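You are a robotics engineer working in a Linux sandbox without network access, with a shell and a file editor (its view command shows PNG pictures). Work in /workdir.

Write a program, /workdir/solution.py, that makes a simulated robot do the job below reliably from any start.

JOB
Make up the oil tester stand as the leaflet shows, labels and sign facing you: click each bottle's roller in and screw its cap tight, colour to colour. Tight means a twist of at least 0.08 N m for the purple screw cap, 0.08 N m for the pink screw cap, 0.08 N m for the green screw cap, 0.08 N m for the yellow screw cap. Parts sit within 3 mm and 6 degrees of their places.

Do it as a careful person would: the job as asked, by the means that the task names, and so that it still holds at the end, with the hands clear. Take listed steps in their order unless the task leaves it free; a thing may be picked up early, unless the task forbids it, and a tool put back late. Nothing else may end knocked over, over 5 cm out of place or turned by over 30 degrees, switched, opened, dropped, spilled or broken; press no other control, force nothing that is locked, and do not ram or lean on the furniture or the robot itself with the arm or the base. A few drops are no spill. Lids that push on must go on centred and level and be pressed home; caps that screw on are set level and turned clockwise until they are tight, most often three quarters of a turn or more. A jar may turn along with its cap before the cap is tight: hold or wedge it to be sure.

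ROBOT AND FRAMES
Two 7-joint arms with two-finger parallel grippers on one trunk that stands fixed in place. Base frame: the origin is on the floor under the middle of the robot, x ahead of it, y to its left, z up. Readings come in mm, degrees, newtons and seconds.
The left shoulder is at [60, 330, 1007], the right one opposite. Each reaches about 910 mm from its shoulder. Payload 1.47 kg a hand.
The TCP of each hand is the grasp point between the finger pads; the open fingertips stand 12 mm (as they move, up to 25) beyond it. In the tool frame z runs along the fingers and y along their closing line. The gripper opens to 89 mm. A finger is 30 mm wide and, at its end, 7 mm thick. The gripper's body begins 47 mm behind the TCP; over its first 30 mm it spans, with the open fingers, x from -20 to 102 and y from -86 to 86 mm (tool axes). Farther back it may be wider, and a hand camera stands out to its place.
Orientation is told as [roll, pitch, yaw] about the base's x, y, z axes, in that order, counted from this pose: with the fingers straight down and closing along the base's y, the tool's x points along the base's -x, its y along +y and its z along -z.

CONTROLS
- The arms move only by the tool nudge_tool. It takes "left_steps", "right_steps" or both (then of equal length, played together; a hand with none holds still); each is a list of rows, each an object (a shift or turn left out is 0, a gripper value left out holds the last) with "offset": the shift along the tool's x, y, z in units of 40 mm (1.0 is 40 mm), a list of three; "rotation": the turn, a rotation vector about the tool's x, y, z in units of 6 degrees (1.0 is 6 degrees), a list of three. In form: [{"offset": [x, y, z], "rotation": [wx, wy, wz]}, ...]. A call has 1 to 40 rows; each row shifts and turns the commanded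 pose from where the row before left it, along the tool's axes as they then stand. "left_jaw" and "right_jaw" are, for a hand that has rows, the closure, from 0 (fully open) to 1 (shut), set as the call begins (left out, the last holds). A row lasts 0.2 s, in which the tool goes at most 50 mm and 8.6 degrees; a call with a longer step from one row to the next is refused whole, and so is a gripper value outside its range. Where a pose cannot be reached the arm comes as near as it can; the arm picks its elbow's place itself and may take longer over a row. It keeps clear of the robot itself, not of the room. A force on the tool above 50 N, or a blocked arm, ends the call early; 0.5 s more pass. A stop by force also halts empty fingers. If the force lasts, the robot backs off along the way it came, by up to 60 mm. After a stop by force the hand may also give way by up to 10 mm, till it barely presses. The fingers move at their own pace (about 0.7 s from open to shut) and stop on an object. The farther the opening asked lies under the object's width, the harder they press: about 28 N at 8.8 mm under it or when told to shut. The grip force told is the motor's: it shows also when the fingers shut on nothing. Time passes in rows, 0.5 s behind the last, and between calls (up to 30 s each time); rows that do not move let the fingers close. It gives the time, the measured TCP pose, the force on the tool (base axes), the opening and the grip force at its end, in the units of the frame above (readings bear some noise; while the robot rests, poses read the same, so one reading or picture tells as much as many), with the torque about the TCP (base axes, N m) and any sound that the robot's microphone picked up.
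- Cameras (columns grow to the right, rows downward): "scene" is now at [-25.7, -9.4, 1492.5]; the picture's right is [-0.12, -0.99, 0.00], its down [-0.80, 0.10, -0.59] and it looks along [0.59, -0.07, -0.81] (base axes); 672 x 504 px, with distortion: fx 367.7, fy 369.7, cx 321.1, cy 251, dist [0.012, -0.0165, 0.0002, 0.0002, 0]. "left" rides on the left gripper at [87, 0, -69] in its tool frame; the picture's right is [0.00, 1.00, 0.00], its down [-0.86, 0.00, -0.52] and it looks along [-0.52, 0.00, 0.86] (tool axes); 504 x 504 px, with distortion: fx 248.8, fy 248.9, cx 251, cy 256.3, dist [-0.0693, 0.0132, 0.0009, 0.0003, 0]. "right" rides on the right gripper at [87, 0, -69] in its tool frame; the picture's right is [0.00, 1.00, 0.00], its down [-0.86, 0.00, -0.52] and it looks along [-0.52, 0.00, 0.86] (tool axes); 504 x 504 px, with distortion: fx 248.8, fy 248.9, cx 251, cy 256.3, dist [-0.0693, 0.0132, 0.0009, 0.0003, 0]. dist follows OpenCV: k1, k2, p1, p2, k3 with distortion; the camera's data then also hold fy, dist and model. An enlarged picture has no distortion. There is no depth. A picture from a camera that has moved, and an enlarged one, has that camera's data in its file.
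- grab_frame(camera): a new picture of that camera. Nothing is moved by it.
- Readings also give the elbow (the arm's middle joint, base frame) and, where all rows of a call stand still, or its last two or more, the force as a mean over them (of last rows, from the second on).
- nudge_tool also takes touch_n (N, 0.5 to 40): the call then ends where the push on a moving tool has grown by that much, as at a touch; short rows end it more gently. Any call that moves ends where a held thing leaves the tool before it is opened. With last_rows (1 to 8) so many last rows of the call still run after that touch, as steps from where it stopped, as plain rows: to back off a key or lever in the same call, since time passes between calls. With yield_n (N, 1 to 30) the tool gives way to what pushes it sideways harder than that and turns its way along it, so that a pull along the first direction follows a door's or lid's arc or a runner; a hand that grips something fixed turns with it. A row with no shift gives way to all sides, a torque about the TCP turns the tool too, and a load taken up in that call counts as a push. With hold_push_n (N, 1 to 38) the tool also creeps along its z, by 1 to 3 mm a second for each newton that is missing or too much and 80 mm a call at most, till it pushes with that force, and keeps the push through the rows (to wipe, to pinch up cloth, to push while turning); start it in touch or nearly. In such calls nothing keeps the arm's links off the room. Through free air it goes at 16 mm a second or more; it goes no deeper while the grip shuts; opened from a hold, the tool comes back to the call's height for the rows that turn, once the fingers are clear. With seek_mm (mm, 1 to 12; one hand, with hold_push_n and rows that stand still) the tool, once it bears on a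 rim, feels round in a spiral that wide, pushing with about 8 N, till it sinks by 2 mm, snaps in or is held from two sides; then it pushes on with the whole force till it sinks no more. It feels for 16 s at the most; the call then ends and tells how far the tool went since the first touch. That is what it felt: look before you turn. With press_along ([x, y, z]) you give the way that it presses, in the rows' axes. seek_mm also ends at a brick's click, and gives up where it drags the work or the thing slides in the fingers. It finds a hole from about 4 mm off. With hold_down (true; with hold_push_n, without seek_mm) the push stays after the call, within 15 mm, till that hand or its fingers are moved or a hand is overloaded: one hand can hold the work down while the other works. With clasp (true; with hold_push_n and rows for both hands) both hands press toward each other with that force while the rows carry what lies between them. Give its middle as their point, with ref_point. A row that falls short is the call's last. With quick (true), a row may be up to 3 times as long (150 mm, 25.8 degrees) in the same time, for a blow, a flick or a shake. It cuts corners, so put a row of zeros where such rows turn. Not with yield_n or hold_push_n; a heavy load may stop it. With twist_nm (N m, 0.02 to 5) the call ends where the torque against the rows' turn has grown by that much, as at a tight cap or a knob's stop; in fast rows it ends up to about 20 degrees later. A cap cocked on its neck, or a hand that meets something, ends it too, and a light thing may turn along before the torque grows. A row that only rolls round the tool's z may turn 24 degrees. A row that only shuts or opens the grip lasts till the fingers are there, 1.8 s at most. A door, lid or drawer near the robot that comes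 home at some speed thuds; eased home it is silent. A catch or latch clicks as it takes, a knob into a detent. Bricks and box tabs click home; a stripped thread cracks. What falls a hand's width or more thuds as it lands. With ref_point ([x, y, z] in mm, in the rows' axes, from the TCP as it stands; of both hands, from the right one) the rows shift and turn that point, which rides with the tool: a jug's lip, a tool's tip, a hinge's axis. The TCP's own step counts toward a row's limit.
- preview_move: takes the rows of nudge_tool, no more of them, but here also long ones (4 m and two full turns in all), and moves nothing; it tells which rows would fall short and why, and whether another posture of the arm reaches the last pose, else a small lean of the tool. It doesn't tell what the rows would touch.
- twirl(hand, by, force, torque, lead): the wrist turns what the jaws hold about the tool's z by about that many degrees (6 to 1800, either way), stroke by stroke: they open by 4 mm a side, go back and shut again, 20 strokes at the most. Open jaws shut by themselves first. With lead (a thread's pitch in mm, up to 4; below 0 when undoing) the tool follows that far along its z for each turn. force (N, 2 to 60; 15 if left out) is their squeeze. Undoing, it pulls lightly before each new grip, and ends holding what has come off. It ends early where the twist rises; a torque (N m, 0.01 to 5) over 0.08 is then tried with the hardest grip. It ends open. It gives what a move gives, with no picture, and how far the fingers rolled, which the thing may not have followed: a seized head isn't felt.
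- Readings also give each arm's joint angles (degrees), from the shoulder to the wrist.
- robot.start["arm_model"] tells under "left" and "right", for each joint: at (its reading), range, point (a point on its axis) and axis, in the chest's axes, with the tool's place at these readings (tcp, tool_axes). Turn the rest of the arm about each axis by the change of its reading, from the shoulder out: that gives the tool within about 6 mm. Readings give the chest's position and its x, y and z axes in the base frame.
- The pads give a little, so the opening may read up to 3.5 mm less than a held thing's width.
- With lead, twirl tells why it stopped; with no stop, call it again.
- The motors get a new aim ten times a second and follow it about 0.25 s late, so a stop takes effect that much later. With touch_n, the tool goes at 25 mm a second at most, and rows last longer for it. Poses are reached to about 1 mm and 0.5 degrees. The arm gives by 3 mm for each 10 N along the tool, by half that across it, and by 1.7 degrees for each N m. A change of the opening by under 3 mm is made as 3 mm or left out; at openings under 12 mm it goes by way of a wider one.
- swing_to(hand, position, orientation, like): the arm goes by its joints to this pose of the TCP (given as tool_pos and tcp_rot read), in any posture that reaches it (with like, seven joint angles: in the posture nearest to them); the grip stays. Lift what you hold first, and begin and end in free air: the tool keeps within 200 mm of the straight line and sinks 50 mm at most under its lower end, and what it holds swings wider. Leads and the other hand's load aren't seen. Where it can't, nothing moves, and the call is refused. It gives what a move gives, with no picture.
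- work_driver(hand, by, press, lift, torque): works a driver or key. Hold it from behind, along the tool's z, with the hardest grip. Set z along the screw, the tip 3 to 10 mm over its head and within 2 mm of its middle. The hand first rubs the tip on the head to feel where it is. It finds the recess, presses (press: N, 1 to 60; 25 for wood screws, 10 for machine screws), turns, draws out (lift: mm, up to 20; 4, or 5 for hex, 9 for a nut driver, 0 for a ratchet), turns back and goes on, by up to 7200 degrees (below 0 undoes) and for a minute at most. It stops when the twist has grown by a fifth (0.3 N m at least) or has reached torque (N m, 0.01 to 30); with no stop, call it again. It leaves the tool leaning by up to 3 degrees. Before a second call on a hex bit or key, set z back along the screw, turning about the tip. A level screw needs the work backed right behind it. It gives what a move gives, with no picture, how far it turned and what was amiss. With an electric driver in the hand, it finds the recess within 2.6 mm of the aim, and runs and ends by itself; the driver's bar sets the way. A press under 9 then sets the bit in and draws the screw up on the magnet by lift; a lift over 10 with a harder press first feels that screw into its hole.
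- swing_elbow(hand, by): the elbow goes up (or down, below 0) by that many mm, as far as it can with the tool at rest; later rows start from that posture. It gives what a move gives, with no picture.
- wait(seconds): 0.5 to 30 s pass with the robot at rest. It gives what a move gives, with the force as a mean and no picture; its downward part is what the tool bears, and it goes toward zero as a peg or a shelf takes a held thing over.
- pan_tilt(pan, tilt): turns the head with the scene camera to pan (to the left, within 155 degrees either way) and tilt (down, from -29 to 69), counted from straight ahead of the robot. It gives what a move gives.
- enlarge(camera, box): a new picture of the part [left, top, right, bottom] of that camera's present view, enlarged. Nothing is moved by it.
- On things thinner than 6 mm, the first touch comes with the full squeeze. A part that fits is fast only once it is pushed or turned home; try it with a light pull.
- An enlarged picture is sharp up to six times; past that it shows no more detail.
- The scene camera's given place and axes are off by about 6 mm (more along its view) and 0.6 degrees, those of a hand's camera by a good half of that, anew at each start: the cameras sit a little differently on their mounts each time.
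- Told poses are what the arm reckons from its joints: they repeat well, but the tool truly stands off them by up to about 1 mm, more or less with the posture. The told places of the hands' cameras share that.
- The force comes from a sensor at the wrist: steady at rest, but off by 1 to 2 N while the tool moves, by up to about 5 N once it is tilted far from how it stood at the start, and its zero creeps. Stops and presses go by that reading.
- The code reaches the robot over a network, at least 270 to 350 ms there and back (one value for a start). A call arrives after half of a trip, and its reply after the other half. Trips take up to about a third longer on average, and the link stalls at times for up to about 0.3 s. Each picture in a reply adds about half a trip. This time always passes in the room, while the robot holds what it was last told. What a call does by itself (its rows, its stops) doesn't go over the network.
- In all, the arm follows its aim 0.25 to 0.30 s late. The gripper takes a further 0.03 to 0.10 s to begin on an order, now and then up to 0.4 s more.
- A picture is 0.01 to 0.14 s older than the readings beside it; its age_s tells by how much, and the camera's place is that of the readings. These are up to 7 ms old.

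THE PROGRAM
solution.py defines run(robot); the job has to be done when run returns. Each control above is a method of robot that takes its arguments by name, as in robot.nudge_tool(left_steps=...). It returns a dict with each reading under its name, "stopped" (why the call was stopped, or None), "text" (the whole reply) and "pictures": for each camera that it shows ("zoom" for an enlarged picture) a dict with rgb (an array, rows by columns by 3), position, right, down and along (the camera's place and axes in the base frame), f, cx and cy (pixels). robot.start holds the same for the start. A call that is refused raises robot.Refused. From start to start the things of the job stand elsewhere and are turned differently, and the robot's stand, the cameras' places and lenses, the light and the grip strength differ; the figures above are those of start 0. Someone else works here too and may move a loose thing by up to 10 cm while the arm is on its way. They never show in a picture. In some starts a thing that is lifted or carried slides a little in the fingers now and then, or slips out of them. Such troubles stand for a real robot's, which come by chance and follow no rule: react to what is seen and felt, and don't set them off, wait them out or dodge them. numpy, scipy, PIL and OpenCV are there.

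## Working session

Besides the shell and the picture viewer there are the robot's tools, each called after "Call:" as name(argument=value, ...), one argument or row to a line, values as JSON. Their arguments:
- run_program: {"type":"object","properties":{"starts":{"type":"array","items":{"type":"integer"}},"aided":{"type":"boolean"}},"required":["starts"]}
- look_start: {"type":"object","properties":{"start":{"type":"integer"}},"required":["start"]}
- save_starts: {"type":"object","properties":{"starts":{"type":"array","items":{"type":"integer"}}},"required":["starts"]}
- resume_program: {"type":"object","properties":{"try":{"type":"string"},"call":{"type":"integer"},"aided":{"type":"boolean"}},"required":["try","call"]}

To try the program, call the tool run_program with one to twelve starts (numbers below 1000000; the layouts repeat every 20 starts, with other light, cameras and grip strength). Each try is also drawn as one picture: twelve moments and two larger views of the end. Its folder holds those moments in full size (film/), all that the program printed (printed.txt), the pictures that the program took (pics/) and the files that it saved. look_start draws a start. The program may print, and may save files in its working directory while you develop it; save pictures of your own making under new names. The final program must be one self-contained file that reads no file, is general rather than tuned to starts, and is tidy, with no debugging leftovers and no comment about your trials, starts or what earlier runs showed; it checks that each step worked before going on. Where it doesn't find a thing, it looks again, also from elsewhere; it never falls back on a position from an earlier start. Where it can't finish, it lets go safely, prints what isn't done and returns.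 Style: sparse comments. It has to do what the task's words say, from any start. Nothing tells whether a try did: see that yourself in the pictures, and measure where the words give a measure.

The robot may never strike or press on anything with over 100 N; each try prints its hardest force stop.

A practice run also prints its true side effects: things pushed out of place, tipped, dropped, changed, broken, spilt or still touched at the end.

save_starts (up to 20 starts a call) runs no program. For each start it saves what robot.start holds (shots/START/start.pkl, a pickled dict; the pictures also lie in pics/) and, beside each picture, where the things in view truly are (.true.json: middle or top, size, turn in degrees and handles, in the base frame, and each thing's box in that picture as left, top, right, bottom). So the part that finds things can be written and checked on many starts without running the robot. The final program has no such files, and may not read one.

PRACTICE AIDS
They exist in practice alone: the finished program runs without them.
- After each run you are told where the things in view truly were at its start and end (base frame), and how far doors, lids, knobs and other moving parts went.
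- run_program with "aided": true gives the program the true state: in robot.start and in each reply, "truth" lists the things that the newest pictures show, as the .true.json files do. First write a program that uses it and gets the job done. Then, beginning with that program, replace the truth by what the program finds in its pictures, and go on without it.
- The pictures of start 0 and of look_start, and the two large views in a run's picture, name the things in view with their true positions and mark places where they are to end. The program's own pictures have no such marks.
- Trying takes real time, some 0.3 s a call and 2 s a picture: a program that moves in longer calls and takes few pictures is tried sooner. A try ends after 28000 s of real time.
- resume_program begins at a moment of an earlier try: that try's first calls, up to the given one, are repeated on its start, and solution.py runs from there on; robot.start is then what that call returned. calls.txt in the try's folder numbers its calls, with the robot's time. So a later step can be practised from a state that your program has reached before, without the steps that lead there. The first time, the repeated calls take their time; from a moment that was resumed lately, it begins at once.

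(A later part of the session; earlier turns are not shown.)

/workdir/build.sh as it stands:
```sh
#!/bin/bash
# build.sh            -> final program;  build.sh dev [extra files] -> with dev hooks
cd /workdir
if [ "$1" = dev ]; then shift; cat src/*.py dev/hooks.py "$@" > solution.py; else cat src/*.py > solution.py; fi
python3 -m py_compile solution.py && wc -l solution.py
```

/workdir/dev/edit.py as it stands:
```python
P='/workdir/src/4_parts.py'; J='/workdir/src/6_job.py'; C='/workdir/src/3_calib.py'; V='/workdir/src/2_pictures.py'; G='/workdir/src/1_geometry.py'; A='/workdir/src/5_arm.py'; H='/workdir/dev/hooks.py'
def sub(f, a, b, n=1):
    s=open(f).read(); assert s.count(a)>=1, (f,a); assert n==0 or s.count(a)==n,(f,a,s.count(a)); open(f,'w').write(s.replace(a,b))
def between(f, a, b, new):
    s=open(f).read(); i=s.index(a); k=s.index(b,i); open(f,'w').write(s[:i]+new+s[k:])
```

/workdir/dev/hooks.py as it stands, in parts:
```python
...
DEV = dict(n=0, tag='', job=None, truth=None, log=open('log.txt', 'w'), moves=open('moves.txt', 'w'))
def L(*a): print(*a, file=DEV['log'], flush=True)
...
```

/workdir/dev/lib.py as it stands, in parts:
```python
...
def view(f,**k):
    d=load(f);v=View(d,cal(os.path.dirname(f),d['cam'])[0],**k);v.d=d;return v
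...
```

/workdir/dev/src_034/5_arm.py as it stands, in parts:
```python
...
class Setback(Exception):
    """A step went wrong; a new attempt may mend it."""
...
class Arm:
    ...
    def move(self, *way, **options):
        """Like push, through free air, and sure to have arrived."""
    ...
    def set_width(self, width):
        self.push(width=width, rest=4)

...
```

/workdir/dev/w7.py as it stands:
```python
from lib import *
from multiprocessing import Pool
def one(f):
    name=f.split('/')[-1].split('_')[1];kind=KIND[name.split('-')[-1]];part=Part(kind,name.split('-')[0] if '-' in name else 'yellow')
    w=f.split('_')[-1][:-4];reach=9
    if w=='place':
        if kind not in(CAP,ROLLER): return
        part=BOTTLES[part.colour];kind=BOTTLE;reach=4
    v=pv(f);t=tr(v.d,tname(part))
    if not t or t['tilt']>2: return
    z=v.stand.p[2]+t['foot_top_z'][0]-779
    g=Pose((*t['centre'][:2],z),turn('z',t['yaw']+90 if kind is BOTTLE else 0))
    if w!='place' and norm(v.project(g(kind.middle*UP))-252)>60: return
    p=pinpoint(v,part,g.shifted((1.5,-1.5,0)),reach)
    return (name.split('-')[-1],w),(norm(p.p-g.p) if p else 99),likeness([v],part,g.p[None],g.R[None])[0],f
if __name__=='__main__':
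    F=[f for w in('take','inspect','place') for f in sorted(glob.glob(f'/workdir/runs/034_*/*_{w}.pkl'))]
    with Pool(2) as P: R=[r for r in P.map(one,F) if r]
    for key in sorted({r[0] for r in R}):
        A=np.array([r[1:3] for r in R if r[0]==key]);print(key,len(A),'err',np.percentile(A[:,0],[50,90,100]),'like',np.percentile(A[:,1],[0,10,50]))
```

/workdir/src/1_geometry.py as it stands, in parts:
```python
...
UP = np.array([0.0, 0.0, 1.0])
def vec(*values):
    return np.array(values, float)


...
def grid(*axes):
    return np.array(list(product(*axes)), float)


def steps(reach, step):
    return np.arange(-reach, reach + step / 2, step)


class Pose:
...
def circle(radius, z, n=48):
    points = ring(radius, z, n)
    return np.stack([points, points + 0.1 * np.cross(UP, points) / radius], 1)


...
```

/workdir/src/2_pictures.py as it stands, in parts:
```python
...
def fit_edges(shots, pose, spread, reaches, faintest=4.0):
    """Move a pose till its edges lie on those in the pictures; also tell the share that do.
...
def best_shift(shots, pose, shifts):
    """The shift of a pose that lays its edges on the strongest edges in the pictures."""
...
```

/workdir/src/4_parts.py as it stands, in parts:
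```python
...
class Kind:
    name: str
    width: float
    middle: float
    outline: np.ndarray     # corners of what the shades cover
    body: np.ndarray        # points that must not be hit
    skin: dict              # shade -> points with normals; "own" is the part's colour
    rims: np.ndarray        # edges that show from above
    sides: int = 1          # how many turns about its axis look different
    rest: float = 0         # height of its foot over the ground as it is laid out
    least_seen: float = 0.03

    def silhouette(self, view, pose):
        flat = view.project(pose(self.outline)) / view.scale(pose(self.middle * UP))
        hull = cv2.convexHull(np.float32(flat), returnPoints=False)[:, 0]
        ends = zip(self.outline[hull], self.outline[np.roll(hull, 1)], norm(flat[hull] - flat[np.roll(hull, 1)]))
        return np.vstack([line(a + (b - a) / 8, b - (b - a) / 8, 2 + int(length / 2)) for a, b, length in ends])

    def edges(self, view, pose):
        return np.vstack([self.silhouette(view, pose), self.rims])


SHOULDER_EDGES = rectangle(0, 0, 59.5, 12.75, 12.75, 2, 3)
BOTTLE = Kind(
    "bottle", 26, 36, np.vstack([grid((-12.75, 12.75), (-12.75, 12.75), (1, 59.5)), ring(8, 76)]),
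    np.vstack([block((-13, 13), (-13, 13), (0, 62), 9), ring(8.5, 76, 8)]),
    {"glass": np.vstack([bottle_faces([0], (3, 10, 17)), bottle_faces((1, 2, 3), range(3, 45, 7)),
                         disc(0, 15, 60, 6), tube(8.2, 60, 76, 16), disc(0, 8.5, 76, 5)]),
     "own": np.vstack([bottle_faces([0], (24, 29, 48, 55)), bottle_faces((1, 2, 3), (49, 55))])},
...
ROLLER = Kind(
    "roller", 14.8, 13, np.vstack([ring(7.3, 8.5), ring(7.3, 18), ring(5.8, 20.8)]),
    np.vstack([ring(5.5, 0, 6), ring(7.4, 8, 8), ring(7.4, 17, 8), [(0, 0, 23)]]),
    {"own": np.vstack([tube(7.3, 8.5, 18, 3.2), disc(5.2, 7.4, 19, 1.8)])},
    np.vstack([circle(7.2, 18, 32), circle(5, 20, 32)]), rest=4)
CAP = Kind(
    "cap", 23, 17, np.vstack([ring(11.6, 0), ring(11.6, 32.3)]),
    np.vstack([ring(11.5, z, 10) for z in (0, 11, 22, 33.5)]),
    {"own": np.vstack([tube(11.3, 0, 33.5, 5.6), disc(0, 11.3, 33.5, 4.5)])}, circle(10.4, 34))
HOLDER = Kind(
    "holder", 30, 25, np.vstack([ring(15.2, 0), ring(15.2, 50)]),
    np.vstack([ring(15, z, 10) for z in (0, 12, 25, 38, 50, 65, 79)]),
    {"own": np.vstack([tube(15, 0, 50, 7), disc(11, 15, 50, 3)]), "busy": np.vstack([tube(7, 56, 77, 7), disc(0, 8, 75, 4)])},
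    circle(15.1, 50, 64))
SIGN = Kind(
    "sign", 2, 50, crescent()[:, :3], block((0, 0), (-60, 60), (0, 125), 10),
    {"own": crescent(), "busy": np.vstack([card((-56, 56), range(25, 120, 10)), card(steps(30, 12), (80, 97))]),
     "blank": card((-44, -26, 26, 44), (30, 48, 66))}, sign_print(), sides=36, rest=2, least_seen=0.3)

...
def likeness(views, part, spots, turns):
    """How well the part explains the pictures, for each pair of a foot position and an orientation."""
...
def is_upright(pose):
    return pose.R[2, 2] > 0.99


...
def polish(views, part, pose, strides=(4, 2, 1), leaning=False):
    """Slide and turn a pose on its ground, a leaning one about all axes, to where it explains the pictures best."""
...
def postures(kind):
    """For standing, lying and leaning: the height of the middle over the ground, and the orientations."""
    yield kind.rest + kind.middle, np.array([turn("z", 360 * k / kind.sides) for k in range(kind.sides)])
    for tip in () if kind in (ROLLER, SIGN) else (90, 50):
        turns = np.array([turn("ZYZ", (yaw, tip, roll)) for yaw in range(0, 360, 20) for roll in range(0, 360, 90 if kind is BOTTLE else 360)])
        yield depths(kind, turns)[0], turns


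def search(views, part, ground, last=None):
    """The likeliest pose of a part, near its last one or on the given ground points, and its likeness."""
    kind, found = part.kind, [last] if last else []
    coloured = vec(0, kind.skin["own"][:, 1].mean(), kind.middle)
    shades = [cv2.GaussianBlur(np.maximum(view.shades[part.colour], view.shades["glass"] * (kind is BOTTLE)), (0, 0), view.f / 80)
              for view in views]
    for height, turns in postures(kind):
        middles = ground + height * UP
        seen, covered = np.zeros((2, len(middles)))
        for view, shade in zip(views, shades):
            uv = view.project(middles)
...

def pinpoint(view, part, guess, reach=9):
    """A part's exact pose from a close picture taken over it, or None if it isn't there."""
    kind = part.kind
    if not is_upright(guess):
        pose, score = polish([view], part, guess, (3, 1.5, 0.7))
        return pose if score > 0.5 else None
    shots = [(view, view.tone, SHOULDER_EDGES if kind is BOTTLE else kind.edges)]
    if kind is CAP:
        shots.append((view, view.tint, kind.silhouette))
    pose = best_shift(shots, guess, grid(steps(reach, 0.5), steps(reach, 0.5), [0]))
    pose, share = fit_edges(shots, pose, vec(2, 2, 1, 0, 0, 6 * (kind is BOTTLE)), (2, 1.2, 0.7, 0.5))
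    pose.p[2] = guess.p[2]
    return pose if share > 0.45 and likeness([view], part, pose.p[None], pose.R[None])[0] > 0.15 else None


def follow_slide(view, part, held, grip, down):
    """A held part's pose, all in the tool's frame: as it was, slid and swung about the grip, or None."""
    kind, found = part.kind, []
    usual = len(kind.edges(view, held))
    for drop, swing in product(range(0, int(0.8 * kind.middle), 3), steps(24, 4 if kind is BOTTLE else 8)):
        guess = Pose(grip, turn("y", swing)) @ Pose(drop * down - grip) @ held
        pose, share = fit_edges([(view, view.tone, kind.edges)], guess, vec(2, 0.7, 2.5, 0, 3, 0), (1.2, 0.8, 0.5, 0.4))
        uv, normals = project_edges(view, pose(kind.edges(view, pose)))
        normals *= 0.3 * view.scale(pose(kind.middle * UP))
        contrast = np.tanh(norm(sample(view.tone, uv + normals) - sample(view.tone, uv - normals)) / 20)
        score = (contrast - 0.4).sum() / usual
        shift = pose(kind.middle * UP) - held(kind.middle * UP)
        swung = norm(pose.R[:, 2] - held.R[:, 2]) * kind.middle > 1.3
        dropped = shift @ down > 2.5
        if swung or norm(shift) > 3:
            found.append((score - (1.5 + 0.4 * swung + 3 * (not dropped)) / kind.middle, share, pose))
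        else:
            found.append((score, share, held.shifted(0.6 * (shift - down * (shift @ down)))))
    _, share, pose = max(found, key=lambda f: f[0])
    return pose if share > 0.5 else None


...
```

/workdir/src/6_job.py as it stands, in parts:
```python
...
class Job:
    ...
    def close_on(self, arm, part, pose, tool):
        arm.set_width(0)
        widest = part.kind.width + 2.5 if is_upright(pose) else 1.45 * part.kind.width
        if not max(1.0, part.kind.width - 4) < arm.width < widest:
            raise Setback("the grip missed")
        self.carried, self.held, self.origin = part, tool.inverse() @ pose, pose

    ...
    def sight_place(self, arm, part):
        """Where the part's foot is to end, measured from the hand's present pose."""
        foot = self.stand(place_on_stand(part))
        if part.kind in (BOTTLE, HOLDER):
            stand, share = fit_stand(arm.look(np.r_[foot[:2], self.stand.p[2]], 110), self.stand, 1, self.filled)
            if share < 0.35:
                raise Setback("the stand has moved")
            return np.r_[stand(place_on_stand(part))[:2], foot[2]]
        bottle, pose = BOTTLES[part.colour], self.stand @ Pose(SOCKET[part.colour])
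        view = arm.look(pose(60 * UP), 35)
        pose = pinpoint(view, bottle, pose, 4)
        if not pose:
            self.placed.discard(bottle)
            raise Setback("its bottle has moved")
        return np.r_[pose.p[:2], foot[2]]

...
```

```bash
cd /workdir/dev && python3 - <<'EOF'
from edit import *
between(P,'def pinpoint(','def follow_slide','''def fit_standing(view, kind, guess, reach):
    """A standing part's exact pose from the edges in a close picture, or None."""
    shots = [(view, view.tone, SHOULDER_EDGES if kind is BOTTLE else kind.edges)]
    if kind is CAP:
        shots.append((view, view.tint, kind.silhouette))
    pose = best_shift(shots, guess, grid(steps(reach, 0.5), steps(reach, 0.5), [0]))
    pose, share = fit_edges(shots, pose, vec(2, 2, 1, 0, 0, 6 * (kind is BOTTLE)), (2, 1.2, 0.7, 0.5))
    return Pose(np.r_[pose.p[:2], guess.p[2]], pose.R) if share > 0.45 else None


def pinpoint(view, part, guess):
    """A part's exact pose from a picture taken over it, or None if it isn't there."""
    if not is_upright(guess):
        pose, score = polish([view], part, guess, (3, 1.5, 0.7))
        return pose if score > 0.5 else None
    pose = fit_standing(view, part.kind, guess, 9)
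    if pose and (part.kind is HOLDER or likeness([view], part, pose.p[None], pose.R[None])[0] > 0.25):
        return pose
    return None


''')
sub(J,"pose = pinpoint(view, bottle, pose, 4)","pose = fit_standing(view, BOTTLE, pose, 5)")
EOF
sed -i "s/p=pinpoint(v,part,g.shifted((1.5,-1.5,0)),reach)/p=pinpoint(v,part,g.shifted((1.5,-1.5,0))) if w!='place' else fit_standing(v,kind,g.shifted((1.5,-1.5,0)),5)/" w7.py; export OMP_NUM_THREADS=1; python3 w7.py; cat > sab.py <<'EOF'

# ======== dev: drop parts on purpose to exercise the recovery
SAB = dict(bottle=0.4, holder=0.6, cap=0.1, roller=0, sign=0)
_travel = Job.travel
def travel(self, arm, point, angles, part=None, **options):
    import sys
    rng = DEV.setdefault('rng', np.random.default_rng(int(abs(self.robot.start['pictures']['scene']['position'][0]) * 1000)))
    if self.held and sys._getframe(1).f_code.co_name in ('fit', 'put_up_sign') and part not in DEV.setdefault('dropped', set()):
        DEV['dropped'].add(part)
        if rng.random() < SAB[part.kind.name] and self.origin.p[0] > 650:
            up = rng.uniform(25, 95) if part.kind is not CAP else rng.uniform(15, 50)
            share = rng.uniform(0, 0.2) * (up > 70)
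            a = arm.angles + (0, rng.uniform(-12, 12), rng.uniform(-12, 12))
            arm.move((arm.point + up * UP, None), (arm.point + up * UP + share * (point - arm.point) * (1, 1, 0), a))
            arm.set_width(arm.width + 14)
            self.held = None
            L('  SABOTAGE', part, 'up %.0f' % up); DEV['nsab'] = DEV.get('nsab', 0) + 1
            raise Setback('DROP')
    return _travel(self, arm, point, angles, part, **options)
Job.travel = travel
EOF
cd .. && ./build.sh
```

```text
('bottle', 'inspect') 48 err [0.72 1.31 2.14] like [0.43 0.69 0.77]
('bottle', 'take') 50 err [0.59 1.11 1.45] like [0.65 0.7  0.79]
('cap', 'inspect') 48 err [0.95 2.01 2.73] like [0.54 0.74 0.89]
('cap', 'place') 48 err [1.22 1.94 3.25] like [0.16 0.33 0.49]
('cap', 'take') 52 err [0.54 1.25 1.75] like [0.83 0.93 0.99]
('holder', 'inspect') 12 err [1.56 1.96 2.54] like [0.01 0.14 0.31]
('holder', 'take') 14 err [0.62 1.11 1.17] like [0.28 0.29 0.36]
('roller', 'inspect') 48 err [0.74 1.58 2.27] like [0.36 0.73 0.97]
('roller', 'place') 48 err [0.83 1.57 2.23] like [0.61 0.67 0.76]
('roller', 'take') 48 err [0.58 1.09 1.55] like [0.84 0.94 0.99]
1498 solution.py
```

Call:
run_program(
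  starts=[48,49],
)

```text
start 48: the program ran to its end; ended at 1751 s after 786 calls; force stops 0; side effects: none; picture: runs/036_start48/film.png
truly, at the start (base frame, mm): calm blend bottle middle [732.0, -200.0, 787.0], turned -76.0 degrees; love blend bottle middle [735.0, -275.0, 787.0], turned -112.0 degrees; luck blend bottle middle [732.0, 220.0, 787.0], turned -99.0 degrees; joy blend bottle middle [735.0, 295.0, 787.0], turned -63.0 degrees; oil sign middle [809.0, 255.0, 813.0], turned -90.0 degrees; scent strip holder middle [802.0, -235.0, 788.0], turned 0.0 degrees; purple roller middle [602.0, 225.0, 764.0], turned 0.0 degrees; purple screw cap middle [665.0, -270.0, 766.0], turned 0.0 degrees; pink roller middle [602.0, -260.0, 764.0], turned 0.0 degrees; pink screw cap middle [665.0, 220.0, 766.0], turned 0.0 degrees; green roller middle [602.0, -205.0, 764.0], turned 0.0 degrees; green screw cap middle [665.0, 290.0, 766.0], turned 0.0 degrees; yellow roller middle [602.0, 280.0, 764.0], turned 0.0 degrees; yellow screw cap middle [665.0, -200.0, 766.0], turned 0.0 degrees; door middle [0.0, -672.0, 999.0], turned to 0.0 degrees (shut 0.0, open 100.0)
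truly, at the end (base frame, mm): calm blend bottle middle [718.0, 124.0, 797.0], turned -92.0 degrees; love blend bottle middle [719.0, 67.0, 797.0], turned -92.0 degrees; luck blend bottle middle [719.0, 9.0, 797.0], turned -92.0 degrees; joy blend bottle middle [719.0, -49.0, 797.0], turned -92.0 degrees; oil sign middle [805.0, 255.0, 813.0], turned -90.0 degrees; scent strip holder middle [731.0, -109.0, 804.0], turned 75.0 degrees; purple roller middle [718.0, 124.0, 839.0], turned -19.0 degrees; purple screw cap middle [718.0, 124.0, 839.0], turned 78.0 degrees; pink roller middle [719.0, 67.0, 839.0], turned 29.0 degrees; pink screw cap middle [719.0, 67.0, 839.0], turned 36.0 degrees; green roller middle [719.0, 9.0, 839.0], turned 25.0 degrees; green screw cap middle [719.0, 9.0, 839.0], turned 32.0 degrees; yellow roller middle [719.0, -49.0, 839.0], turned -31.0 degrees; yellow screw cap middle [719.0, -49.0, 839.0], turned 81.0 degrees; moon t-shirt middle [785.0, 531.0, 775.0], its own corners (two of the hem, then the upper outer ends) [[810.0, 471.0, 741.0], [763.0, 522.0, 741.0], [797.0, 635.0, 742.0], [825.0, 555.0, 741.0]], the middle of its top edge [806.0, 547.0, 817.0], 17% lying open; oil work board middle [702.0, 10.0, 753.0], turned -90.0 degrees
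truly, parts that move: door turns from 0 (shut) to 100 (open) degrees: 0 at the start, 0 to 0 on the way, 0 at the end
Not done: the sign; the grip missed.

start 49: the program ran to its end; ended at 1448 s after 661 calls; force stops 0; side effects: none; picture: runs/036_start49/film.png
truly, at the start (base frame, mm): calm blend bottle middle [732.0, -200.0, 787.0], turned -76.0 degrees; love blend bottle middle [735.0, -275.0, 787.0], turned -112.0 degrees; luck blend bottle middle [732.0, 220.0, 787.0], turned -99.0 degrees; joy blend bottle middle [735.0, 295.0, 787.0], turned -63.0 degrees; oil sign middle [809.0, 255.0, 813.0], turned -90.0 degrees; scent strip holder middle [802.0, -235.0, 788.0], turned 0.0 degrees; purple roller middle [602.0, 225.0, 764.0], turned 0.0 degrees; purple screw cap middle [665.0, -270.0, 766.0], turned 0.0 degrees; pink roller middle [602.0, -260.0, 764.0], turned 0.0 degrees; pink screw cap middle [665.0, 220.0, 766.0], turned 0.0 degrees; green roller middle [602.0, -205.0, 764.0], turned 0.0 degrees; green screw cap middle [665.0, 290.0, 766.0], turned 0.0 degrees; yellow roller middle [602.0, 280.0, 764.0], turned 0.0 degrees; yellow screw cap middle [665.0, -200.0, 766.0], turned 0.0 degrees; oil work board middle [702.0, 10.0, 753.0], turned -90.0 degrees; tester stand middle [737.0, 10.0, 764.0], turned -90.0 degrees
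truly, at the end (base frame, mm): calm blend bottle middle [720.0, 124.0, 797.0], turned -93.0 degrees; love blend bottle middle [719.0, 66.0, 797.0], turned -92.0 degrees; luck blend bottle middle [719.0, 8.0, 797.0], turned -92.0 degrees; joy blend bottle middle [719.0, -50.0, 797.0], turned -92.0 degrees; oil sign middle [776.0, 37.0, 825.0], turned -90.0 degrees; scent strip holder middle [732.0, -109.0, 804.0], turned 74.0 degrees; purple roller middle [720.0, 124.0, 839.0], turned -20.0 degrees; purple screw cap middle [720.0, 124.0, 839.0], turned 76.0 degrees; pink roller middle [719.0, 66.0, 839.0], turned 29.0 degrees; pink screw cap middle [719.0, 66.0, 839.0], turned 36.0 degrees; green roller middle [719.0, 8.0, 839.0], turned 25.0 degrees; green screw cap middle [719.0, 8.0, 839.0], turned 32.0 degrees; yellow roller middle [719.0, -50.0, 839.0], turned -32.0 degrees; yellow screw cap middle [719.0, -50.0, 839.0], turned 81.0 degrees; moon t-shirt middle [785.0, 531.0, 775.0], its own corners (two of the hem, then the upper outer ends) [[810.0, 471.0, 741.0], [763.0, 522.0, 741.0], [797.0, 635.0, 742.0], [825.0, 555.0, 741.0]], the middle of its top edge [806.0, 547.0, 817.0], 17% lying open; oil work board middle [702.0, 10.0, 753.0], turned -90.0 degrees
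```

```bash
cd /workdir && ls runs/036_start48 | head; wc -l runs/036_start48/calls.txt; sed -n '625,660p' runs/036_start48/calls.txt | cut -c1-260; grep -h "sign.*close_on" runs/034_*/moves.txt | awk '{print $NF}' | tr '\n' ' '
```

```text
calls.txt
film
film.png
pics
printed.txt
solution.py
786 runs/036_start48/calls.txt
625 1340.5 s nudge_tool
626 1342.6 s nudge_tool
627 1344.5 s nudge_tool
628 1348.8 s nudge_tool
629 1352.1 s swing_to
630 1355.9 s nudge_tool
631 1356.2 s enlarge
632 1359.4 s nudge_tool
633 1359.7 s enlarge
634 1364.1 s nudge_tool
635 1364.5 s enlarge
636 1371.5 s nudge_tool
637 1372.8 s nudge_tool
638 1374.1 s nudge_tool
639 1375.4 s nudge_tool
640 1377.9 s nudge_tool
641 1379.8 s nudge_tool
642 1381.7 s nudge_tool
643 1386.0 s nudge_tool
644 1389.2 s swing_to
645 1393.0 s nudge_tool
646 1393.3 s enlarge
647 1396.5 s nudge_tool
648 1396.8 s enlarge
649 1401.3 s nudge_tool
650 1401.6 s enlarge
651 1408.7 s nudge_tool
652 1410.0 s nudge_tool
653 1411.2 s nudge_tool
654 1412.5 s nudge_tool
655 1415.0 s nudge_tool
656 1417.0 s nudge_tool
657 1418.8 s nudge_tool
658 1423.2 s nudge_tool
659 1426.3 s swing_to
660 1430.1 s nudge_tool
3.6 3.6 4.1 4.0 3.9 3.5 4.1 3.6 4.0 4.0 4.0 4.1 
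```

```bash
cd /workdir && cat > solution.py <<'EOF'
def run(robot):
    s = robot.start
    print({k: v for k, v in s.items() if k.startswith("left")})
    r = robot.enlarge(camera="left", box=[150, 250, 350, 450])
    r = robot.nudge_tool(left_steps=[{}] * 5, left_jaw=1)
    print({k: v for k, v in r.items() if k.startswith("left")})
EOF
```

```text
(no output)
```

Call:
resume_program(
  try="036_start48",
  call=641,
)

```text
start 48: the program ran to its end; ended at 1382 s after 2 calls; force stops 0; side effects: oils sign is still touched; picture: runs/037_start48/film.png
truly, at the start (base frame, mm): calm blend bottle middle [732.0, -200.0, 787.0], turned -76.0 degrees; love blend bottle middle [735.0, -275.0, 787.0], turned -112.0 degrees; luck blend bottle middle [732.0, 220.0, 787.0], turned -99.0 degrees; joy blend bottle middle [735.0, 295.0, 787.0], turned -63.0 degrees; oil sign middle [809.0, 255.0, 813.0], turned -90.0 degrees; scent strip holder middle [802.0, -235.0, 788.0], turned 0.0 degrees; purple roller middle [602.0, 225.0, 764.0], turned 0.0 degrees; purple screw cap middle [665.0, -270.0, 766.0], turned 0.0 degrees; pink roller middle [602.0, -260.0, 764.0], turned 0.0 degrees; pink screw cap middle [665.0, 220.0, 766.0], turned 0.0 degrees; green roller middle [602.0, -205.0, 764.0], turned 0.0 degrees; green screw cap middle [665.0, 290.0, 766.0], turned 0.0 degrees; yellow roller middle [602.0, 280.0, 764.0], turned 0.0 degrees; yellow screw cap middle [665.0, -200.0, 766.0], turned 0.0 degrees; door middle [0.0, -672.0, 999.0], turned to 0.0 degrees (shut 0.0, open 100.0)
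truly, at the end (base frame, mm): calm blend bottle middle [718.0, 124.0, 797.0], turned -92.0 degrees; love blend bottle middle [719.0, 67.0, 797.0], turned -92.0 degrees; luck blend bottle middle [719.0, 9.0, 797.0], turned -92.0 degrees; joy blend bottle middle [719.0, -49.0, 797.0], turned -92.0 degrees; oil sign middle [804.0, 255.0, 813.0], turned -90.0 degrees; scent strip holder middle [731.0, -109.0, 804.0], turned 75.0 degrees; purple roller middle [718.0, 124.0, 839.0], turned -19.0 degrees; purple screw cap middle [718.0, 124.0, 839.0], turned 78.0 degrees; pink roller middle [719.0, 67.0, 839.0], turned 29.0 degrees; pink screw cap middle [719.0, 67.0, 839.0], turned 36.0 degrees; green roller middle [719.0, 9.0, 839.0], turned 25.0 degrees; green screw cap middle [719.0, 9.0, 839.0], turned 32.0 degrees; yellow roller middle [719.0, -49.0, 839.0], turned -31.0 degrees; yellow screw cap middle [719.0, -49.0, 839.0], turned 81.0 degrees; tester stand middle [737.0, 10.0, 764.0], turned -90.0 degrees; oil work board middle [702.0, 10.0, 753.0], turned -90.0 degrees
truly, parts that move: door turns from 0 (shut) to 100 (open) degrees: 0 at the start, 0 to 0 on the way, 0 at the end
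{'left_tool_pos': [793.6, 237.0, 889.1], 'left_tcp_rot': [-14.7, 44.0, 80.2], 'left_force': [-1.0, -0.9, 0.8], 'left_mean force': [-0.62, -0.63, 0.79], 'left_torque': [0.11, 0.31, 0.13], 'left_gripper_width': 2.9, 'left_grip_force': 24.4, 'left_joint angles': [-31.5, 84.9, 86.2, 47.9, -41.2, 71.3, -84.6], 'left_elbow': [337.0, 438.0, 1029.9], "left joints allow a turn about the tool's z of": [90.0, -280.0]}
{'left_tool_pos': [793.6, 237.0, 889.2], 'left_tcp_rot': [-14.7, 44.0, 80.2], 'left_force': [-1.1, -0.8, 1.1], 'left_mean force': [-1.12, -0.84, 1.08], 'left_torque': [0.09, 0.32, 0.12], 'left_gripper_width': 2.9, 'left_grip_force': 25.1, 'left_joint angles': [-31.5, 84.9, 86.2, 47.9, -41.2, 71.3, -84.6], 'left_elbow': [337.0, 438.0, 1029.9], "left joints allow a turn about the tool's z of": [90.0, -280.0]}
```

```bash
cd /workdir/dev && python3 - <<'EOF'
from edit import *
sub(J,"widest = part.kind.width + 2.5 if is_upright(pose) else 1.45 * part.kind.width","widest = part.kind.width * (1 if is_upright(pose) else 1.35) + 3.5")
sub(P,"    least_seen: float = 0.03\n","    least_seen: float = 0.03\n    tips: tuple = (90, 50)  # from upright, where the search for a fallen one begins\n")
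sub(P,"circle(5, 20, 32)]), rest=4)","circle(5, 20, 32)]), rest=4, tips=())")
sub(P,"least_seen=0.3)","least_seen=0.3, tips=())")
sub(P,"for tip in () if kind in (ROLLER, SIGN) else (90, 50):","for tip in kind.tips:")
sub(P,"kind, found = part.kind, [last] if last else []","kind, found = part.kind, [last] if last and (part.kind.tips or last.R[2, 2] > 0.9999) else []")
EOF
cd .. && ./build.sh dev dev/sab.py
```

```text
1589 solution.py
```

Call:
run_program(
  starts=[50,51,52,53,54,55,56,57],
  aided=true,
)

```text
start 50: the program ran to its end; ended at 1473 s after 659 calls; force stops 0; side effects: none; picture: runs/038_start50/film.png
truly, at the start (base frame, mm): calm blend bottle middle [732.0, -200.0, 787.0], turned -76.0 degrees; love blend bottle middle [735.0, -275.0, 787.0], turned -112.0 degrees; luck blend bottle middle [732.0, 220.0, 787.0], turned -99.0 degrees; joy blend bottle middle [735.0, 295.0, 787.0], turned -63.0 degrees; oil sign middle [809.0, 255.0, 813.0], turned -90.0 degrees; scent strip holder middle [802.0, -235.0, 788.0], turned 0.0 degrees; purple roller middle [602.0, 225.0, 764.0], turned 0.0 degrees; purple screw cap middle [665.0, -270.0, 766.0], turned 0.0 degrees; pink roller middle [602.0, -260.0, 764.0], turned 0.0 degrees; pink screw cap middle [665.0, 220.0, 766.0], turned 0.0 degrees; green roller middle [602.0, -205.0, 764.0], turned 0.0 degrees; green screw cap middle [665.0, 290.0, 766.0], turned 0.0 degrees; yellow roller middle [602.0, 280.0, 764.0], turned 0.0 degrees; yellow screw cap middle [665.0, -200.0, 766.0], turned 0.0 degrees; oil work board middle [702.0, 10.0, 753.0], turned -90.0 degrees; tester stand middle [737.0, 10.0, 764.0], turned -90.0 degrees
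truly, at the end (base frame, mm): calm blend bottle middle [719.0, 125.0, 797.0], turned -92.0 degrees; love blend bottle middle [719.0, 67.0, 797.0], turned -92.0 degrees; luck blend bottle middle [719.0, 9.0, 797.0], turned -92.0 degrees; joy blend bottle middle [719.0, -49.0, 797.0], turned -92.0 degrees; oil sign middle [775.0, 37.0, 825.0], turned -90.0 degrees; scent strip holder middle [731.0, -108.0, 804.0], turned 75.0 degrees; purple roller middle [719.0, 125.0, 839.0], turned -20.0 degrees; purple screw cap middle [719.0, 125.0, 839.0], turned 78.0 degrees; pink screw cap middle [719.0, 67.0, 839.0], turned 35.0 degrees; green screw cap middle [719.0, 9.0, 839.0], turned 32.0 degrees; yellow roller middle [719.0, -49.0, 839.0], turned -32.0 degrees; yellow screw cap middle [719.0, -49.0, 839.0], turned 81.0 degrees; moon t-shirt middle [785.0, 531.0, 775.0], its own corners (two of the hem, then the upper outer ends) [[810.0, 471.0, 741.0], [763.0, 522.0, 741.0], [797.0, 635.0, 742.0], [825.0, 555.0, 741.0]], the middle of its top edge [806.0, 547.0, 817.0], 17% lying open; oil work board middle [702.0, 10.0, 753.0], turned -90.0 degrees; tester stand middle [737.0, 10.0, 764.0], turned -90.0 degrees
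 end t1473 calls 659 pics 100 real 747

start 51: the program ran to its end; ended at 1875 s after 929 calls; force stops 0; side effects: none; picture: runs/038_start51/film.png
truly, at the start (base frame, mm): calm blend bottle middle [732.0, -200.0, 787.0], turned -76.0 degrees; love blend bottle middle [735.0, -275.0, 787.0], turned -112.0 degrees; luck blend bottle middle [732.0, 220.0, 787.0], turned -99.0 degrees; joy blend bottle middle [735.0, 295.0, 787.0], turned -63.0 degrees; oil sign middle [809.0, 255.0, 813.0], turned -90.0 degrees; scent strip holder middle [802.0, -235.0, 788.0], turned 0.0 degrees; purple roller middle [602.0, 225.0, 764.0], turned 0.0 degrees; purple screw cap middle [665.0, -270.0, 766.0], turned 0.0 degrees; pink roller middle [602.0, -260.0, 764.0], turned 0.0 degrees; pink screw cap middle [665.0, 220.0, 766.0], turned 0.0 degrees; green roller middle [602.0, -205.0, 764.0], turned 0.0 degrees; green screw cap middle [665.0, 290.0, 766.0], turned 0.0 degrees; yellow roller middle [602.0, 280.0, 764.0], turned 0.0 degrees; yellow screw cap middle [665.0, -200.0, 766.0], turned 0.0 degrees; door middle [0.0, -672.0, 999.0], turned to 0.0 degrees (shut 0.0, open 100.0)
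truly, at the end (base frame, mm): calm blend bottle middle [721.0, 126.0, 797.0], turned -92.0 degrees; love blend bottle middle [721.0, 68.0, 797.0], turned -2.0 degrees; luck blend bottle middle [720.0, 10.0, 797.0], turned -92.0 degrees; joy blend bottle middle [720.0, -48.0, 797.0], turned -92.0 degrees; oil sign middle [777.0, 39.0, 825.0], turned -90.0 degrees; scent strip holder middle [734.0, -106.0, 804.0], turned 74.0 degrees; purple roller middle [721.0, 126.0, 839.0], turned -19.0 degrees; purple screw cap middle [721.0, 126.0, 839.0], turned -1.0 degrees; pink roller middle [721.0, 68.0, 839.0], turned 28.0 degrees; pink screw cap middle [721.0, 68.0, 839.0], turned 36.0 degrees; green roller middle [720.0, 10.0, 839.0], turned 24.0 degrees; green screw cap middle [720.0, 10.0, 839.0], turned 32.0 degrees; yellow roller middle [720.0, -48.0, 839.0], turned -32.0 degrees; yellow screw cap middle [720.0, -48.0, 839.0], turned 81.0 degrees; moon t-shirt middle [785.0, 531.0, 775.0], its own corners (two of the hem, then the upper outer ends) [[810.0, 471.0, 741.0], [763.0, 522.0, 741.0], [797.0, 635.0, 742.0], [825.0, 555.0, 741.0]], the middle of its top edge [806.0, 547.0, 817.0], 17% lying open; oil work board middle [703.0, 10.0, 753.0], turned -90.0 degrees
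truly, parts that move: door turns from 0 (shut) to 100 (open) degrees: 0 at the start, 0 to 0 on the way, 0 at the end
 end t1875 calls 929 pics 143 real 967

start 52: the program ran to its end; ended at 1539 s after 711 calls; force stops 0; side effects: none; picture: runs/038_start52/film.png
truly, at the start (base frame, mm): calm blend bottle middle [732.0, -200.0, 787.0], turned -76.0 degrees; love blend bottle middle [735.0, -275.0, 787.0], turned -112.0 degrees; luck blend bottle middle [732.0, 220.0, 787.0], turned -99.0 degrees; joy blend bottle middle [735.0, 295.0, 787.0], turned -63.0 degrees; oil sign middle [809.0, 255.0, 813.0], turned -90.0 degrees; scent strip holder middle [802.0, -235.0, 788.0], turned 0.0 degrees; purple roller middle [602.0, 225.0, 764.0], turned 0.0 degrees; purple screw cap middle [665.0, -270.0, 766.0], turned 0.0 degrees; pink roller middle [602.0, -260.0, 764.0], turned 0.0 degrees; pink screw cap middle [665.0, 220.0, 766.0], turned 0.0 degrees; green roller middle [602.0, -205.0, 764.0], turned 0.0 degrees; green screw cap middle [665.0, 290.0, 766.0], turned 0.0 degrees; yellow roller middle [602.0, 280.0, 764.0], turned 0.0 degrees; yellow screw cap middle [665.0, -200.0, 766.0], turned 0.0 degrees; door middle [0.0, -672.0, 999.0], turned to 0.0 degrees (shut 0.0, open 100.0)
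truly, at the end (base frame, mm): calm blend bottle middle [720.0, 124.0, 797.0], turned -93.0 degrees; love blend bottle middle [719.0, 66.0, 797.0], turned -92.0 degrees; luck blend bottle middle [719.0, 8.0, 797.0], turned -93.0 degrees; joy blend bottle middle [719.0, -50.0, 797.0], turned -93.0 degrees; oil sign middle [775.0, 38.0, 825.0], turned -90.0 degrees; scent strip holder middle [730.0, -109.0, 804.0], turned 74.0 degrees; purple roller middle [720.0, 124.0, 839.0], turned -20.0 degrees; purple screw cap middle [720.0, 124.0, 839.0], turned 77.0 degrees; pink roller middle [719.0, 66.0, 839.0], turned 29.0 degrees; pink screw cap middle [719.0, 66.0, 839.0], turned 36.0 degrees; green roller middle [719.0, 8.0, 839.0], turned 25.0 degrees; green screw cap middle [719.0, 8.0, 839.0], turned 31.0 degrees; yellow roller middle [719.0, -50.0, 839.0], turned -32.0 degrees; yellow screw cap middle [719.0, -50.0, 839.0], turned 81.0 degrees; moon t-shirt middle [785.0, 531.0, 775.0], its own corners (two of the hem, then the upper outer ends) [[810.0, 471.0, 741.0], [763.0, 522.0, 741.0], [797.0, 635.0, 742.0], [825.0, 555.0, 741.0]], the middle of its top edge [806.0, 547.0, 817.0], 17% lying open; oil work board middle [702.0, 10.0, 753.0], turned -90.0 degrees
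truly, parts that move: door turns from 0 (shut) to 100 (open) degrees: 0 at the start, 0 to 0 on the way, 0 at the end
 end t1539 calls 711 pics 102 real 800

start 53: the program ran to its end; ended at 2182 s after 1014 calls; force stops 0; side effects: oils bottle2 was dropped, not set down; oils bottle3 was dropped, not set down; oils bottle1 was dropped, not set down; oils bottle0 was dropped, not set down; picture: runs/038_start53/film.png
truly, at the start (base frame, mm): calm blend bottle middle [732.0, -200.0, 787.0], turned -76.0 degrees; love blend bottle middle [735.0, -275.0, 787.0], turned -112.0 degrees; luck blend bottle middle [732.0, 220.0, 787.0], turned -99.0 degrees; joy blend bottle middle [735.0, 295.0, 787.0], turned -63.0 degrees; oil sign middle [809.0, 255.0, 813.0], turned -90.0 degrees; scent strip holder middle [802.0, -235.0, 788.0], turned 0.0 degrees; purple roller middle [602.0, 225.0, 764.0], turned 0.0 degrees; purple screw cap middle [665.0, -270.0, 766.0], turned 0.0 degrees; pink roller middle [602.0, -260.0, 764.0], turned 0.0 degrees; pink screw cap middle [665.0, 220.0, 766.0], turned 0.0 degrees; green roller middle [602.0, -205.0, 764.0], turned 0.0 degrees; green screw cap middle [665.0, 290.0, 766.0], turned 0.0 degrees; yellow roller middle [602.0, 280.0, 764.0], turned 0.0 degrees; yellow screw cap middle [665.0, -200.0, 766.0], turned 0.0 degrees; moon t-shirt middle [785.0, 531.0, 775.0], its own corners (two of the hem, then the upper outer ends) [[810.0, 471.0, 741.0], [763.0, 522.0, 741.0], [797.0, 635.0, 742.0], [825.0, 555.0, 741.0]], the middle of its top edge [806.0, 547.0, 817.0], 17% lying open; door middle [0.0, -672.0, 999.0], turned to 0.0 degrees (shut 0.0, open 100.0)
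truly, at the end (base frame, mm): calm blend bottle middle [724.0, 124.0, 797.0], turned -2.0 degrees; love blend bottle middle [724.0, 66.0, 797.0], turned -3.0 degrees; luck blend bottle middle [723.0, 8.0, 797.0], turned -93.0 degrees; joy blend bottle middle [723.0, -50.0, 797.0], turned -92.0 degrees; oil sign middle [780.0, 37.0, 825.0], turned -90.0 degrees; scent strip holder middle [737.0, -110.0, 804.0], turned 74.0 degrees; purple roller middle [724.0, 124.0, 839.0], turned -20.0 degrees; purple screw cap middle [724.0, 124.0, 839.0], turned 78.0 degrees; pink screw cap middle [724.0, 66.0, 839.0], turned 33.0 degrees; green screw cap middle [723.0, 8.0, 839.0], turned 32.0 degrees; yellow roller middle [723.0, -50.0, 839.0], turned -32.0 degrees; yellow screw cap middle [723.0, -50.0, 839.0], turned 81.0 degrees; moon t-shirt middle [785.0, 531.0, 775.0], its own corners (two of the hem, then the upper outer ends) [[810.0, 471.0, 741.0], [763.0, 522.0, 741.0], [797.0, 635.0, 742.0], [825.0, 555.0, 741.0]], the middle of its top edge [806.0, 547.0, 817.0], 17% lying open; oil work board middle [704.0, 10.0, 753.0], turned -90.0 degrees; tester stand middle [742.0, 9.0, 764.0], turned -90.0 degrees
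truly, parts that move: door turns from 0 (shut) to 100 (open) degrees: 0 at the start, 0 to 0 on the way, 0 at the end
[pink-bottle p40: the grip missed]  end t2182 calls 1014 pics 158 real 1065

start 54: the program ran to its end; ended at 1547 s after 706 calls; force stops 0; side effects: none; picture: runs/038_start54/film.png
truly, at the start (base frame, mm): calm blend bottle middle [732.0, -200.0, 787.0], turned -76.0 degrees; love blend bottle middle [735.0, -275.0, 787.0], turned -112.0 degrees; luck blend bottle middle [732.0, 220.0, 787.0], turned -99.0 degrees; joy blend bottle middle [735.0, 295.0, 787.0], turned -63.0 degrees; oil sign middle [809.0, 255.0, 813.0], turned -90.0 degrees; scent strip holder middle [802.0, -235.0, 788.0], turned 0.0 degrees; purple roller middle [602.0, 225.0, 764.0], turned 0.0 degrees; purple screw cap middle [665.0, -270.0, 766.0], turned 0.0 degrees; pink roller middle [602.0, -260.0, 764.0], turned 0.0 degrees; pink screw cap middle [665.0, 220.0, 766.0], turned 0.0 degrees; green roller middle [602.0, -205.0, 764.0], turned 0.0 degrees; green screw cap middle [665.0, 290.0, 766.0], turned 0.0 degrees; yellow roller middle [602.0, 280.0, 764.0], turned 0.0 degrees; yellow screw cap middle [665.0, -200.0, 766.0], turned 0.0 degrees; oil work board middle [702.0, 10.0, 753.0], turned -90.0 degrees; tester stand middle [737.0, 10.0, 764.0], turned -90.0 degrees
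truly, at the end (base frame, mm): calm blend bottle middle [719.0, 124.0, 797.0], turned -92.0 degrees; love blend bottle middle [719.0, 66.0, 797.0], turned -92.0 degrees; luck blend bottle middle [719.0, 8.0, 797.0], turned -92.0 degrees; joy blend bottle middle [719.0, -50.0, 797.0], turned -92.0 degrees; oil sign middle [775.0, 36.0, 825.0], turned -90.0 degrees; scent strip holder middle [731.0, -109.0, 804.0], turned 75.0 degrees; purple roller middle [719.0, 124.0, 839.0], turned -64.0 degrees; purple screw cap middle [719.0, 124.0, 839.0], turned 78.0 degrees; pink roller middle [719.0, 66.0, 839.0], turned 28.0 degrees; pink screw cap middle [719.0, 66.0, 839.0], turned 35.0 degrees; green roller middle [719.0, 8.0, 839.0], turned 25.0 degrees; green screw cap middle [719.0, 8.0, 839.0], turned 29.0 degrees; yellow roller middle [719.0, -50.0, 839.0], turned -77.0 degrees; yellow screw cap middle [719.0, -50.0, 839.0], turned 81.0 degrees; moon t-shirt middle [785.0, 531.0, 775.0], its own corners (two of the hem, then the upper outer ends) [[810.0, 471.0, 741.0], [763.0, 522.0, 741.0], [797.0, 635.0, 742.0], [825.0, 555.0, 741.0]], the middle of its top edge [806.0, 547.0, 817.0], 17% lying open; oil work board middle [702.0, 10.0, 753.0], turned -90.0 degrees
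[green-cap p81: the grip missed]  end t1547 calls 706 pics 111 real 798

start 55: the program ran to its end; ended at 1833 s after 865 calls; force stops 0; side effects: none; picture: runs/038_start55/film.png
truly, at the start (base frame, mm): calm blend bottle middle [732.0, -200.0, 787.0], turned -76.0 degrees; love blend bottle middle [735.0, -275.0, 787.0], turned -112.0 degrees; luck blend bottle middle [732.0, 220.0, 787.0], turned -99.0 degrees; joy blend bottle middle [735.0, 295.0, 787.0], turned -63.0 degrees; oil sign middle [809.0, 255.0, 813.0], turned -90.0 degrees; scent strip holder middle [802.0, -235.0, 788.0], turned 0.0 degrees; purple roller middle [602.0, 225.0, 764.0], turned 0.0 degrees; purple screw cap middle [665.0, -270.0, 766.0], turned 0.0 degrees; pink roller middle [602.0, -260.0, 764.0], turned 0.0 degrees; pink screw cap middle [665.0, 220.0, 766.0], turned 0.0 degrees; green roller middle [602.0, -205.0, 764.0], turned 0.0 degrees; green screw cap middle [665.0, 290.0, 766.0], turned 0.0 degrees; yellow roller middle [602.0, 280.0, 764.0], turned 0.0 degrees; yellow screw cap middle [665.0, -200.0, 766.0], turned 0.0 degrees
truly, at the end (base frame, mm): calm blend bottle middle [723.0, 123.0, 797.0], turned -93.0 degrees; love blend bottle middle [723.0, 65.0, 797.0], turned -2.0 degrees; luck blend bottle middle [722.0, 7.0, 797.0], turned -93.0 degrees; joy blend bottle middle [722.0, -51.0, 797.0], turned -93.0 degrees; oil sign middle [779.0, 35.0, 825.0], turned -90.0 degrees; scent strip holder middle [735.0, -111.0, 804.0], turned -30.0 degrees; purple roller middle [723.0, 123.0, 839.0], turned -20.0 degrees; purple screw cap middle [723.0, 123.0, 839.0], turned 77.0 degrees; pink screw cap middle [723.0, 65.0, 839.0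], turned 36.0 degrees; green screw cap middle [722.0, 7.0, 839.0], turned 32.0 degrees; yellow roller middle [722.0, -51.0, 839.0], turned -33.0 degrees; yellow screw cap middle [722.0, -51.0, 839.0], turned 81.0 degrees; moon t-shirt middle [785.0, 531.0, 775.0], its own corners (two of the hem, then the upper outer ends) [[810.0, 471.0, 741.0], [763.0, 522.0, 741.0], [797.0, 635.0, 742.0], [825.0, 555.0, 741.0]], the middle of its top edge [806.0, 547.0, 817.0], 17% lying open; oil work board middle [703.0, 9.0, 753.0], turned -90.0 degrees; tester stand middle [740.0, 8.0, 764.0], turned -90.0 degrees
 end t1833 calls 865 pics 133 real 909

start 56: the program ran to its end; ended at 1753 s after 817 calls; force stops 0; side effects: none; picture: runs/038_start56/film.png
truly, at the start (base frame, mm): calm blend bottle middle [732.0, -200.0, 787.0], turned -76.0 degrees; love blend bottle middle [735.0, -275.0, 787.0], turned -112.0 degrees; luck blend bottle middle [732.0, 220.0, 787.0], turned -99.0 degrees; joy blend bottle middle [735.0, 295.0, 787.0], turned -63.0 degrees; oil sign middle [809.0, 255.0, 813.0], turned -90.0 degrees; scent strip holder middle [802.0, -235.0, 788.0], turned 0.0 degrees; purple roller middle [602.0, 225.0, 764.0], turned 0.0 degrees; purple screw cap middle [665.0, -270.0, 766.0], turned 0.0 degrees; pink roller middle [602.0, -260.0, 764.0], turned 0.0 degrees; pink screw cap middle [665.0, 220.0, 766.0], turned 0.0 degrees; green roller middle [602.0, -205.0, 764.0], turned 0.0 degrees; green screw cap middle [665.0, 290.0, 766.0], turned 0.0 degrees; yellow roller middle [602.0, 280.0, 764.0], turned 0.0 degrees; yellow screw cap middle [665.0, -200.0, 766.0], turned 0.0 degrees; door middle [0.0, -672.0, 999.0],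 turned to 0.0 degrees (shut 0.0, open 100.0)
truly, at the end (base frame, mm): calm blend bottle middle [721.0, 126.0, 797.0], turned -92.0 degrees; love blend bottle middle [721.0, 68.0, 797.0], turned -93.0 degrees; luck blend bottle middle [721.0, 10.0, 797.0], turned -93.0 degrees; joy blend bottle middle [720.0, -48.0, 797.0], turned -92.0 degrees; oil sign middle [777.0, 39.0, 825.0], turned -90.0 degrees; scent strip holder middle [734.0, -107.0, 804.0], turned 88.0 degrees; purple roller middle [721.0, 126.0, 839.0], turned -19.0 degrees; purple screw cap middle [721.0, 126.0, 839.0], turned 74.0 degrees; pink roller middle [721.0, 68.0, 839.0], turned 28.0 degrees; pink screw cap middle [721.0, 68.0, 839.0], turned 35.0 degrees; green roller middle [721.0, 10.0, 839.0], turned 24.0 degrees; green screw cap middle [721.0, 10.0, 839.0], turned 32.0 degrees; yellow roller middle [720.0, -48.0, 839.0], turned -32.0 degrees; yellow screw cap middle [720.0, -48.0, 839.0], turned 81.0 degrees; moon t-shirt middle [785.0, 531.0, 775.0], its own corners (two of the hem, then the upper outer ends) [[810.0, 471.0, 741.0], [763.0, 522.0, 741.0], [797.0, 635.0, 742.0], [825.0, 555.0, 741.0]], the middle of its top edge [806.0, 547.0, 817.0], 17% lying open; oil work board middle [703.0, 10.0, 753.0], turned -90.0 degrees
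truly, parts that move: door turns from 0 (shut) to 100 (open) degrees: 0 at the start, 0 to 0 on the way, 0 at the end
[purple-cap p78: the grip missed]  end t1753 calls 817 pics 119 real 913

start 57: the program ran to its end; ended at 2129 s after 982 calls; force stops 0; side effects: none; picture: runs/038_start57/film.png
truly, at the start (base frame, mm): calm blend bottle middle [732.0, -200.0, 787.0], turned -76.0 degrees; love blend bottle middle [735.0, -275.0, 787.0], turned -112.0 degrees; luck blend bottle middle [732.0, 220.0, 787.0], turned -99.0 degrees; joy blend bottle middle [735.0, 295.0, 787.0], turned -63.0 degrees; oil sign middle [809.0, 255.0, 813.0], turned -90.0 degrees; scent strip holder middle [802.0, -235.0, 788.0], turned 0.0 degrees; purple roller middle [602.0, 225.0, 764.0], turned 0.0 degrees; purple screw cap middle [665.0, -270.0, 766.0], turned 0.0 degrees; pink roller middle [602.0, -260.0, 764.0], turned 0.0 degrees; pink screw cap middle [665.0, 220.0, 766.0], turned 0.0 degrees; green roller middle [602.0, -205.0, 764.0], turned 0.0 degrees; green screw cap middle [665.0, 290.0, 766.0], turned 0.0 degrees; yellow roller middle [602.0, 280.0, 764.0], turned 0.0 degrees; yellow screw cap middle [665.0, -200.0, 766.0], turned 0.0 degrees; door middle [0.0, -672.0, 999.0], turned to 0.0 degrees (shut 0.0, open 100.0)
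truly, at the end (base frame, mm): calm blend bottle middle [722.0, 124.0, 797.0], turned -2.0 degrees; love blend bottle middle [722.0, 66.0, 797.0], turned -2.0 degrees; luck blend bottle middle [722.0, 8.0, 797.0], turned -93.0 degrees; joy blend bottle middle [722.0, -50.0, 797.0], turned -92.0 degrees; oil sign middle [778.0, 35.0, 825.0], turned -90.0 degrees; scent strip holder middle [735.0, -109.0, 804.0], turned 0.0 degrees; purple roller middle [722.0, 124.0, 839.0], turned 70.0 degrees; purple screw cap middle [722.0, 124.0, 839.0], turned 76.0 degrees; pink roller middle [722.0, 66.0, 839.0], turned 29.0 degrees; pink screw cap middle [722.0, 66.0, 839.0], turned 37.0 degrees; green roller middle [722.0, 8.0, 839.0], turned 25.0 degrees; green screw cap middle [722.0, 8.0, 839.0], turned 31.0 degrees; yellow roller middle [722.0, -50.0, 839.0], turned -32.0 degrees; yellow screw cap middle [722.0, -50.0, 839.0], turned -97.0 degrees; moon t-shirt middle [785.0, 531.0, 775.0], its own corners (two of the hem, then the upper outer ends) [[810.0, 471.0, 741.0], [763.0, 522.0, 741.0], [797.0, 635.0, 742.0], [825.0, 555.0, 741.0]], the middle of its top edge [806.0, 547.0, 817.0], 17% lying open; oil work board middle [703.0, 10.0, 753.0], turned -90.0 degrees
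truly, parts that move: door turns from 0 (shut) to 100 (open) degrees: 0 at the start, 0 to 0 on the way, 0 at the end
 end t2128 calls 982 pics 154 real 1021
```

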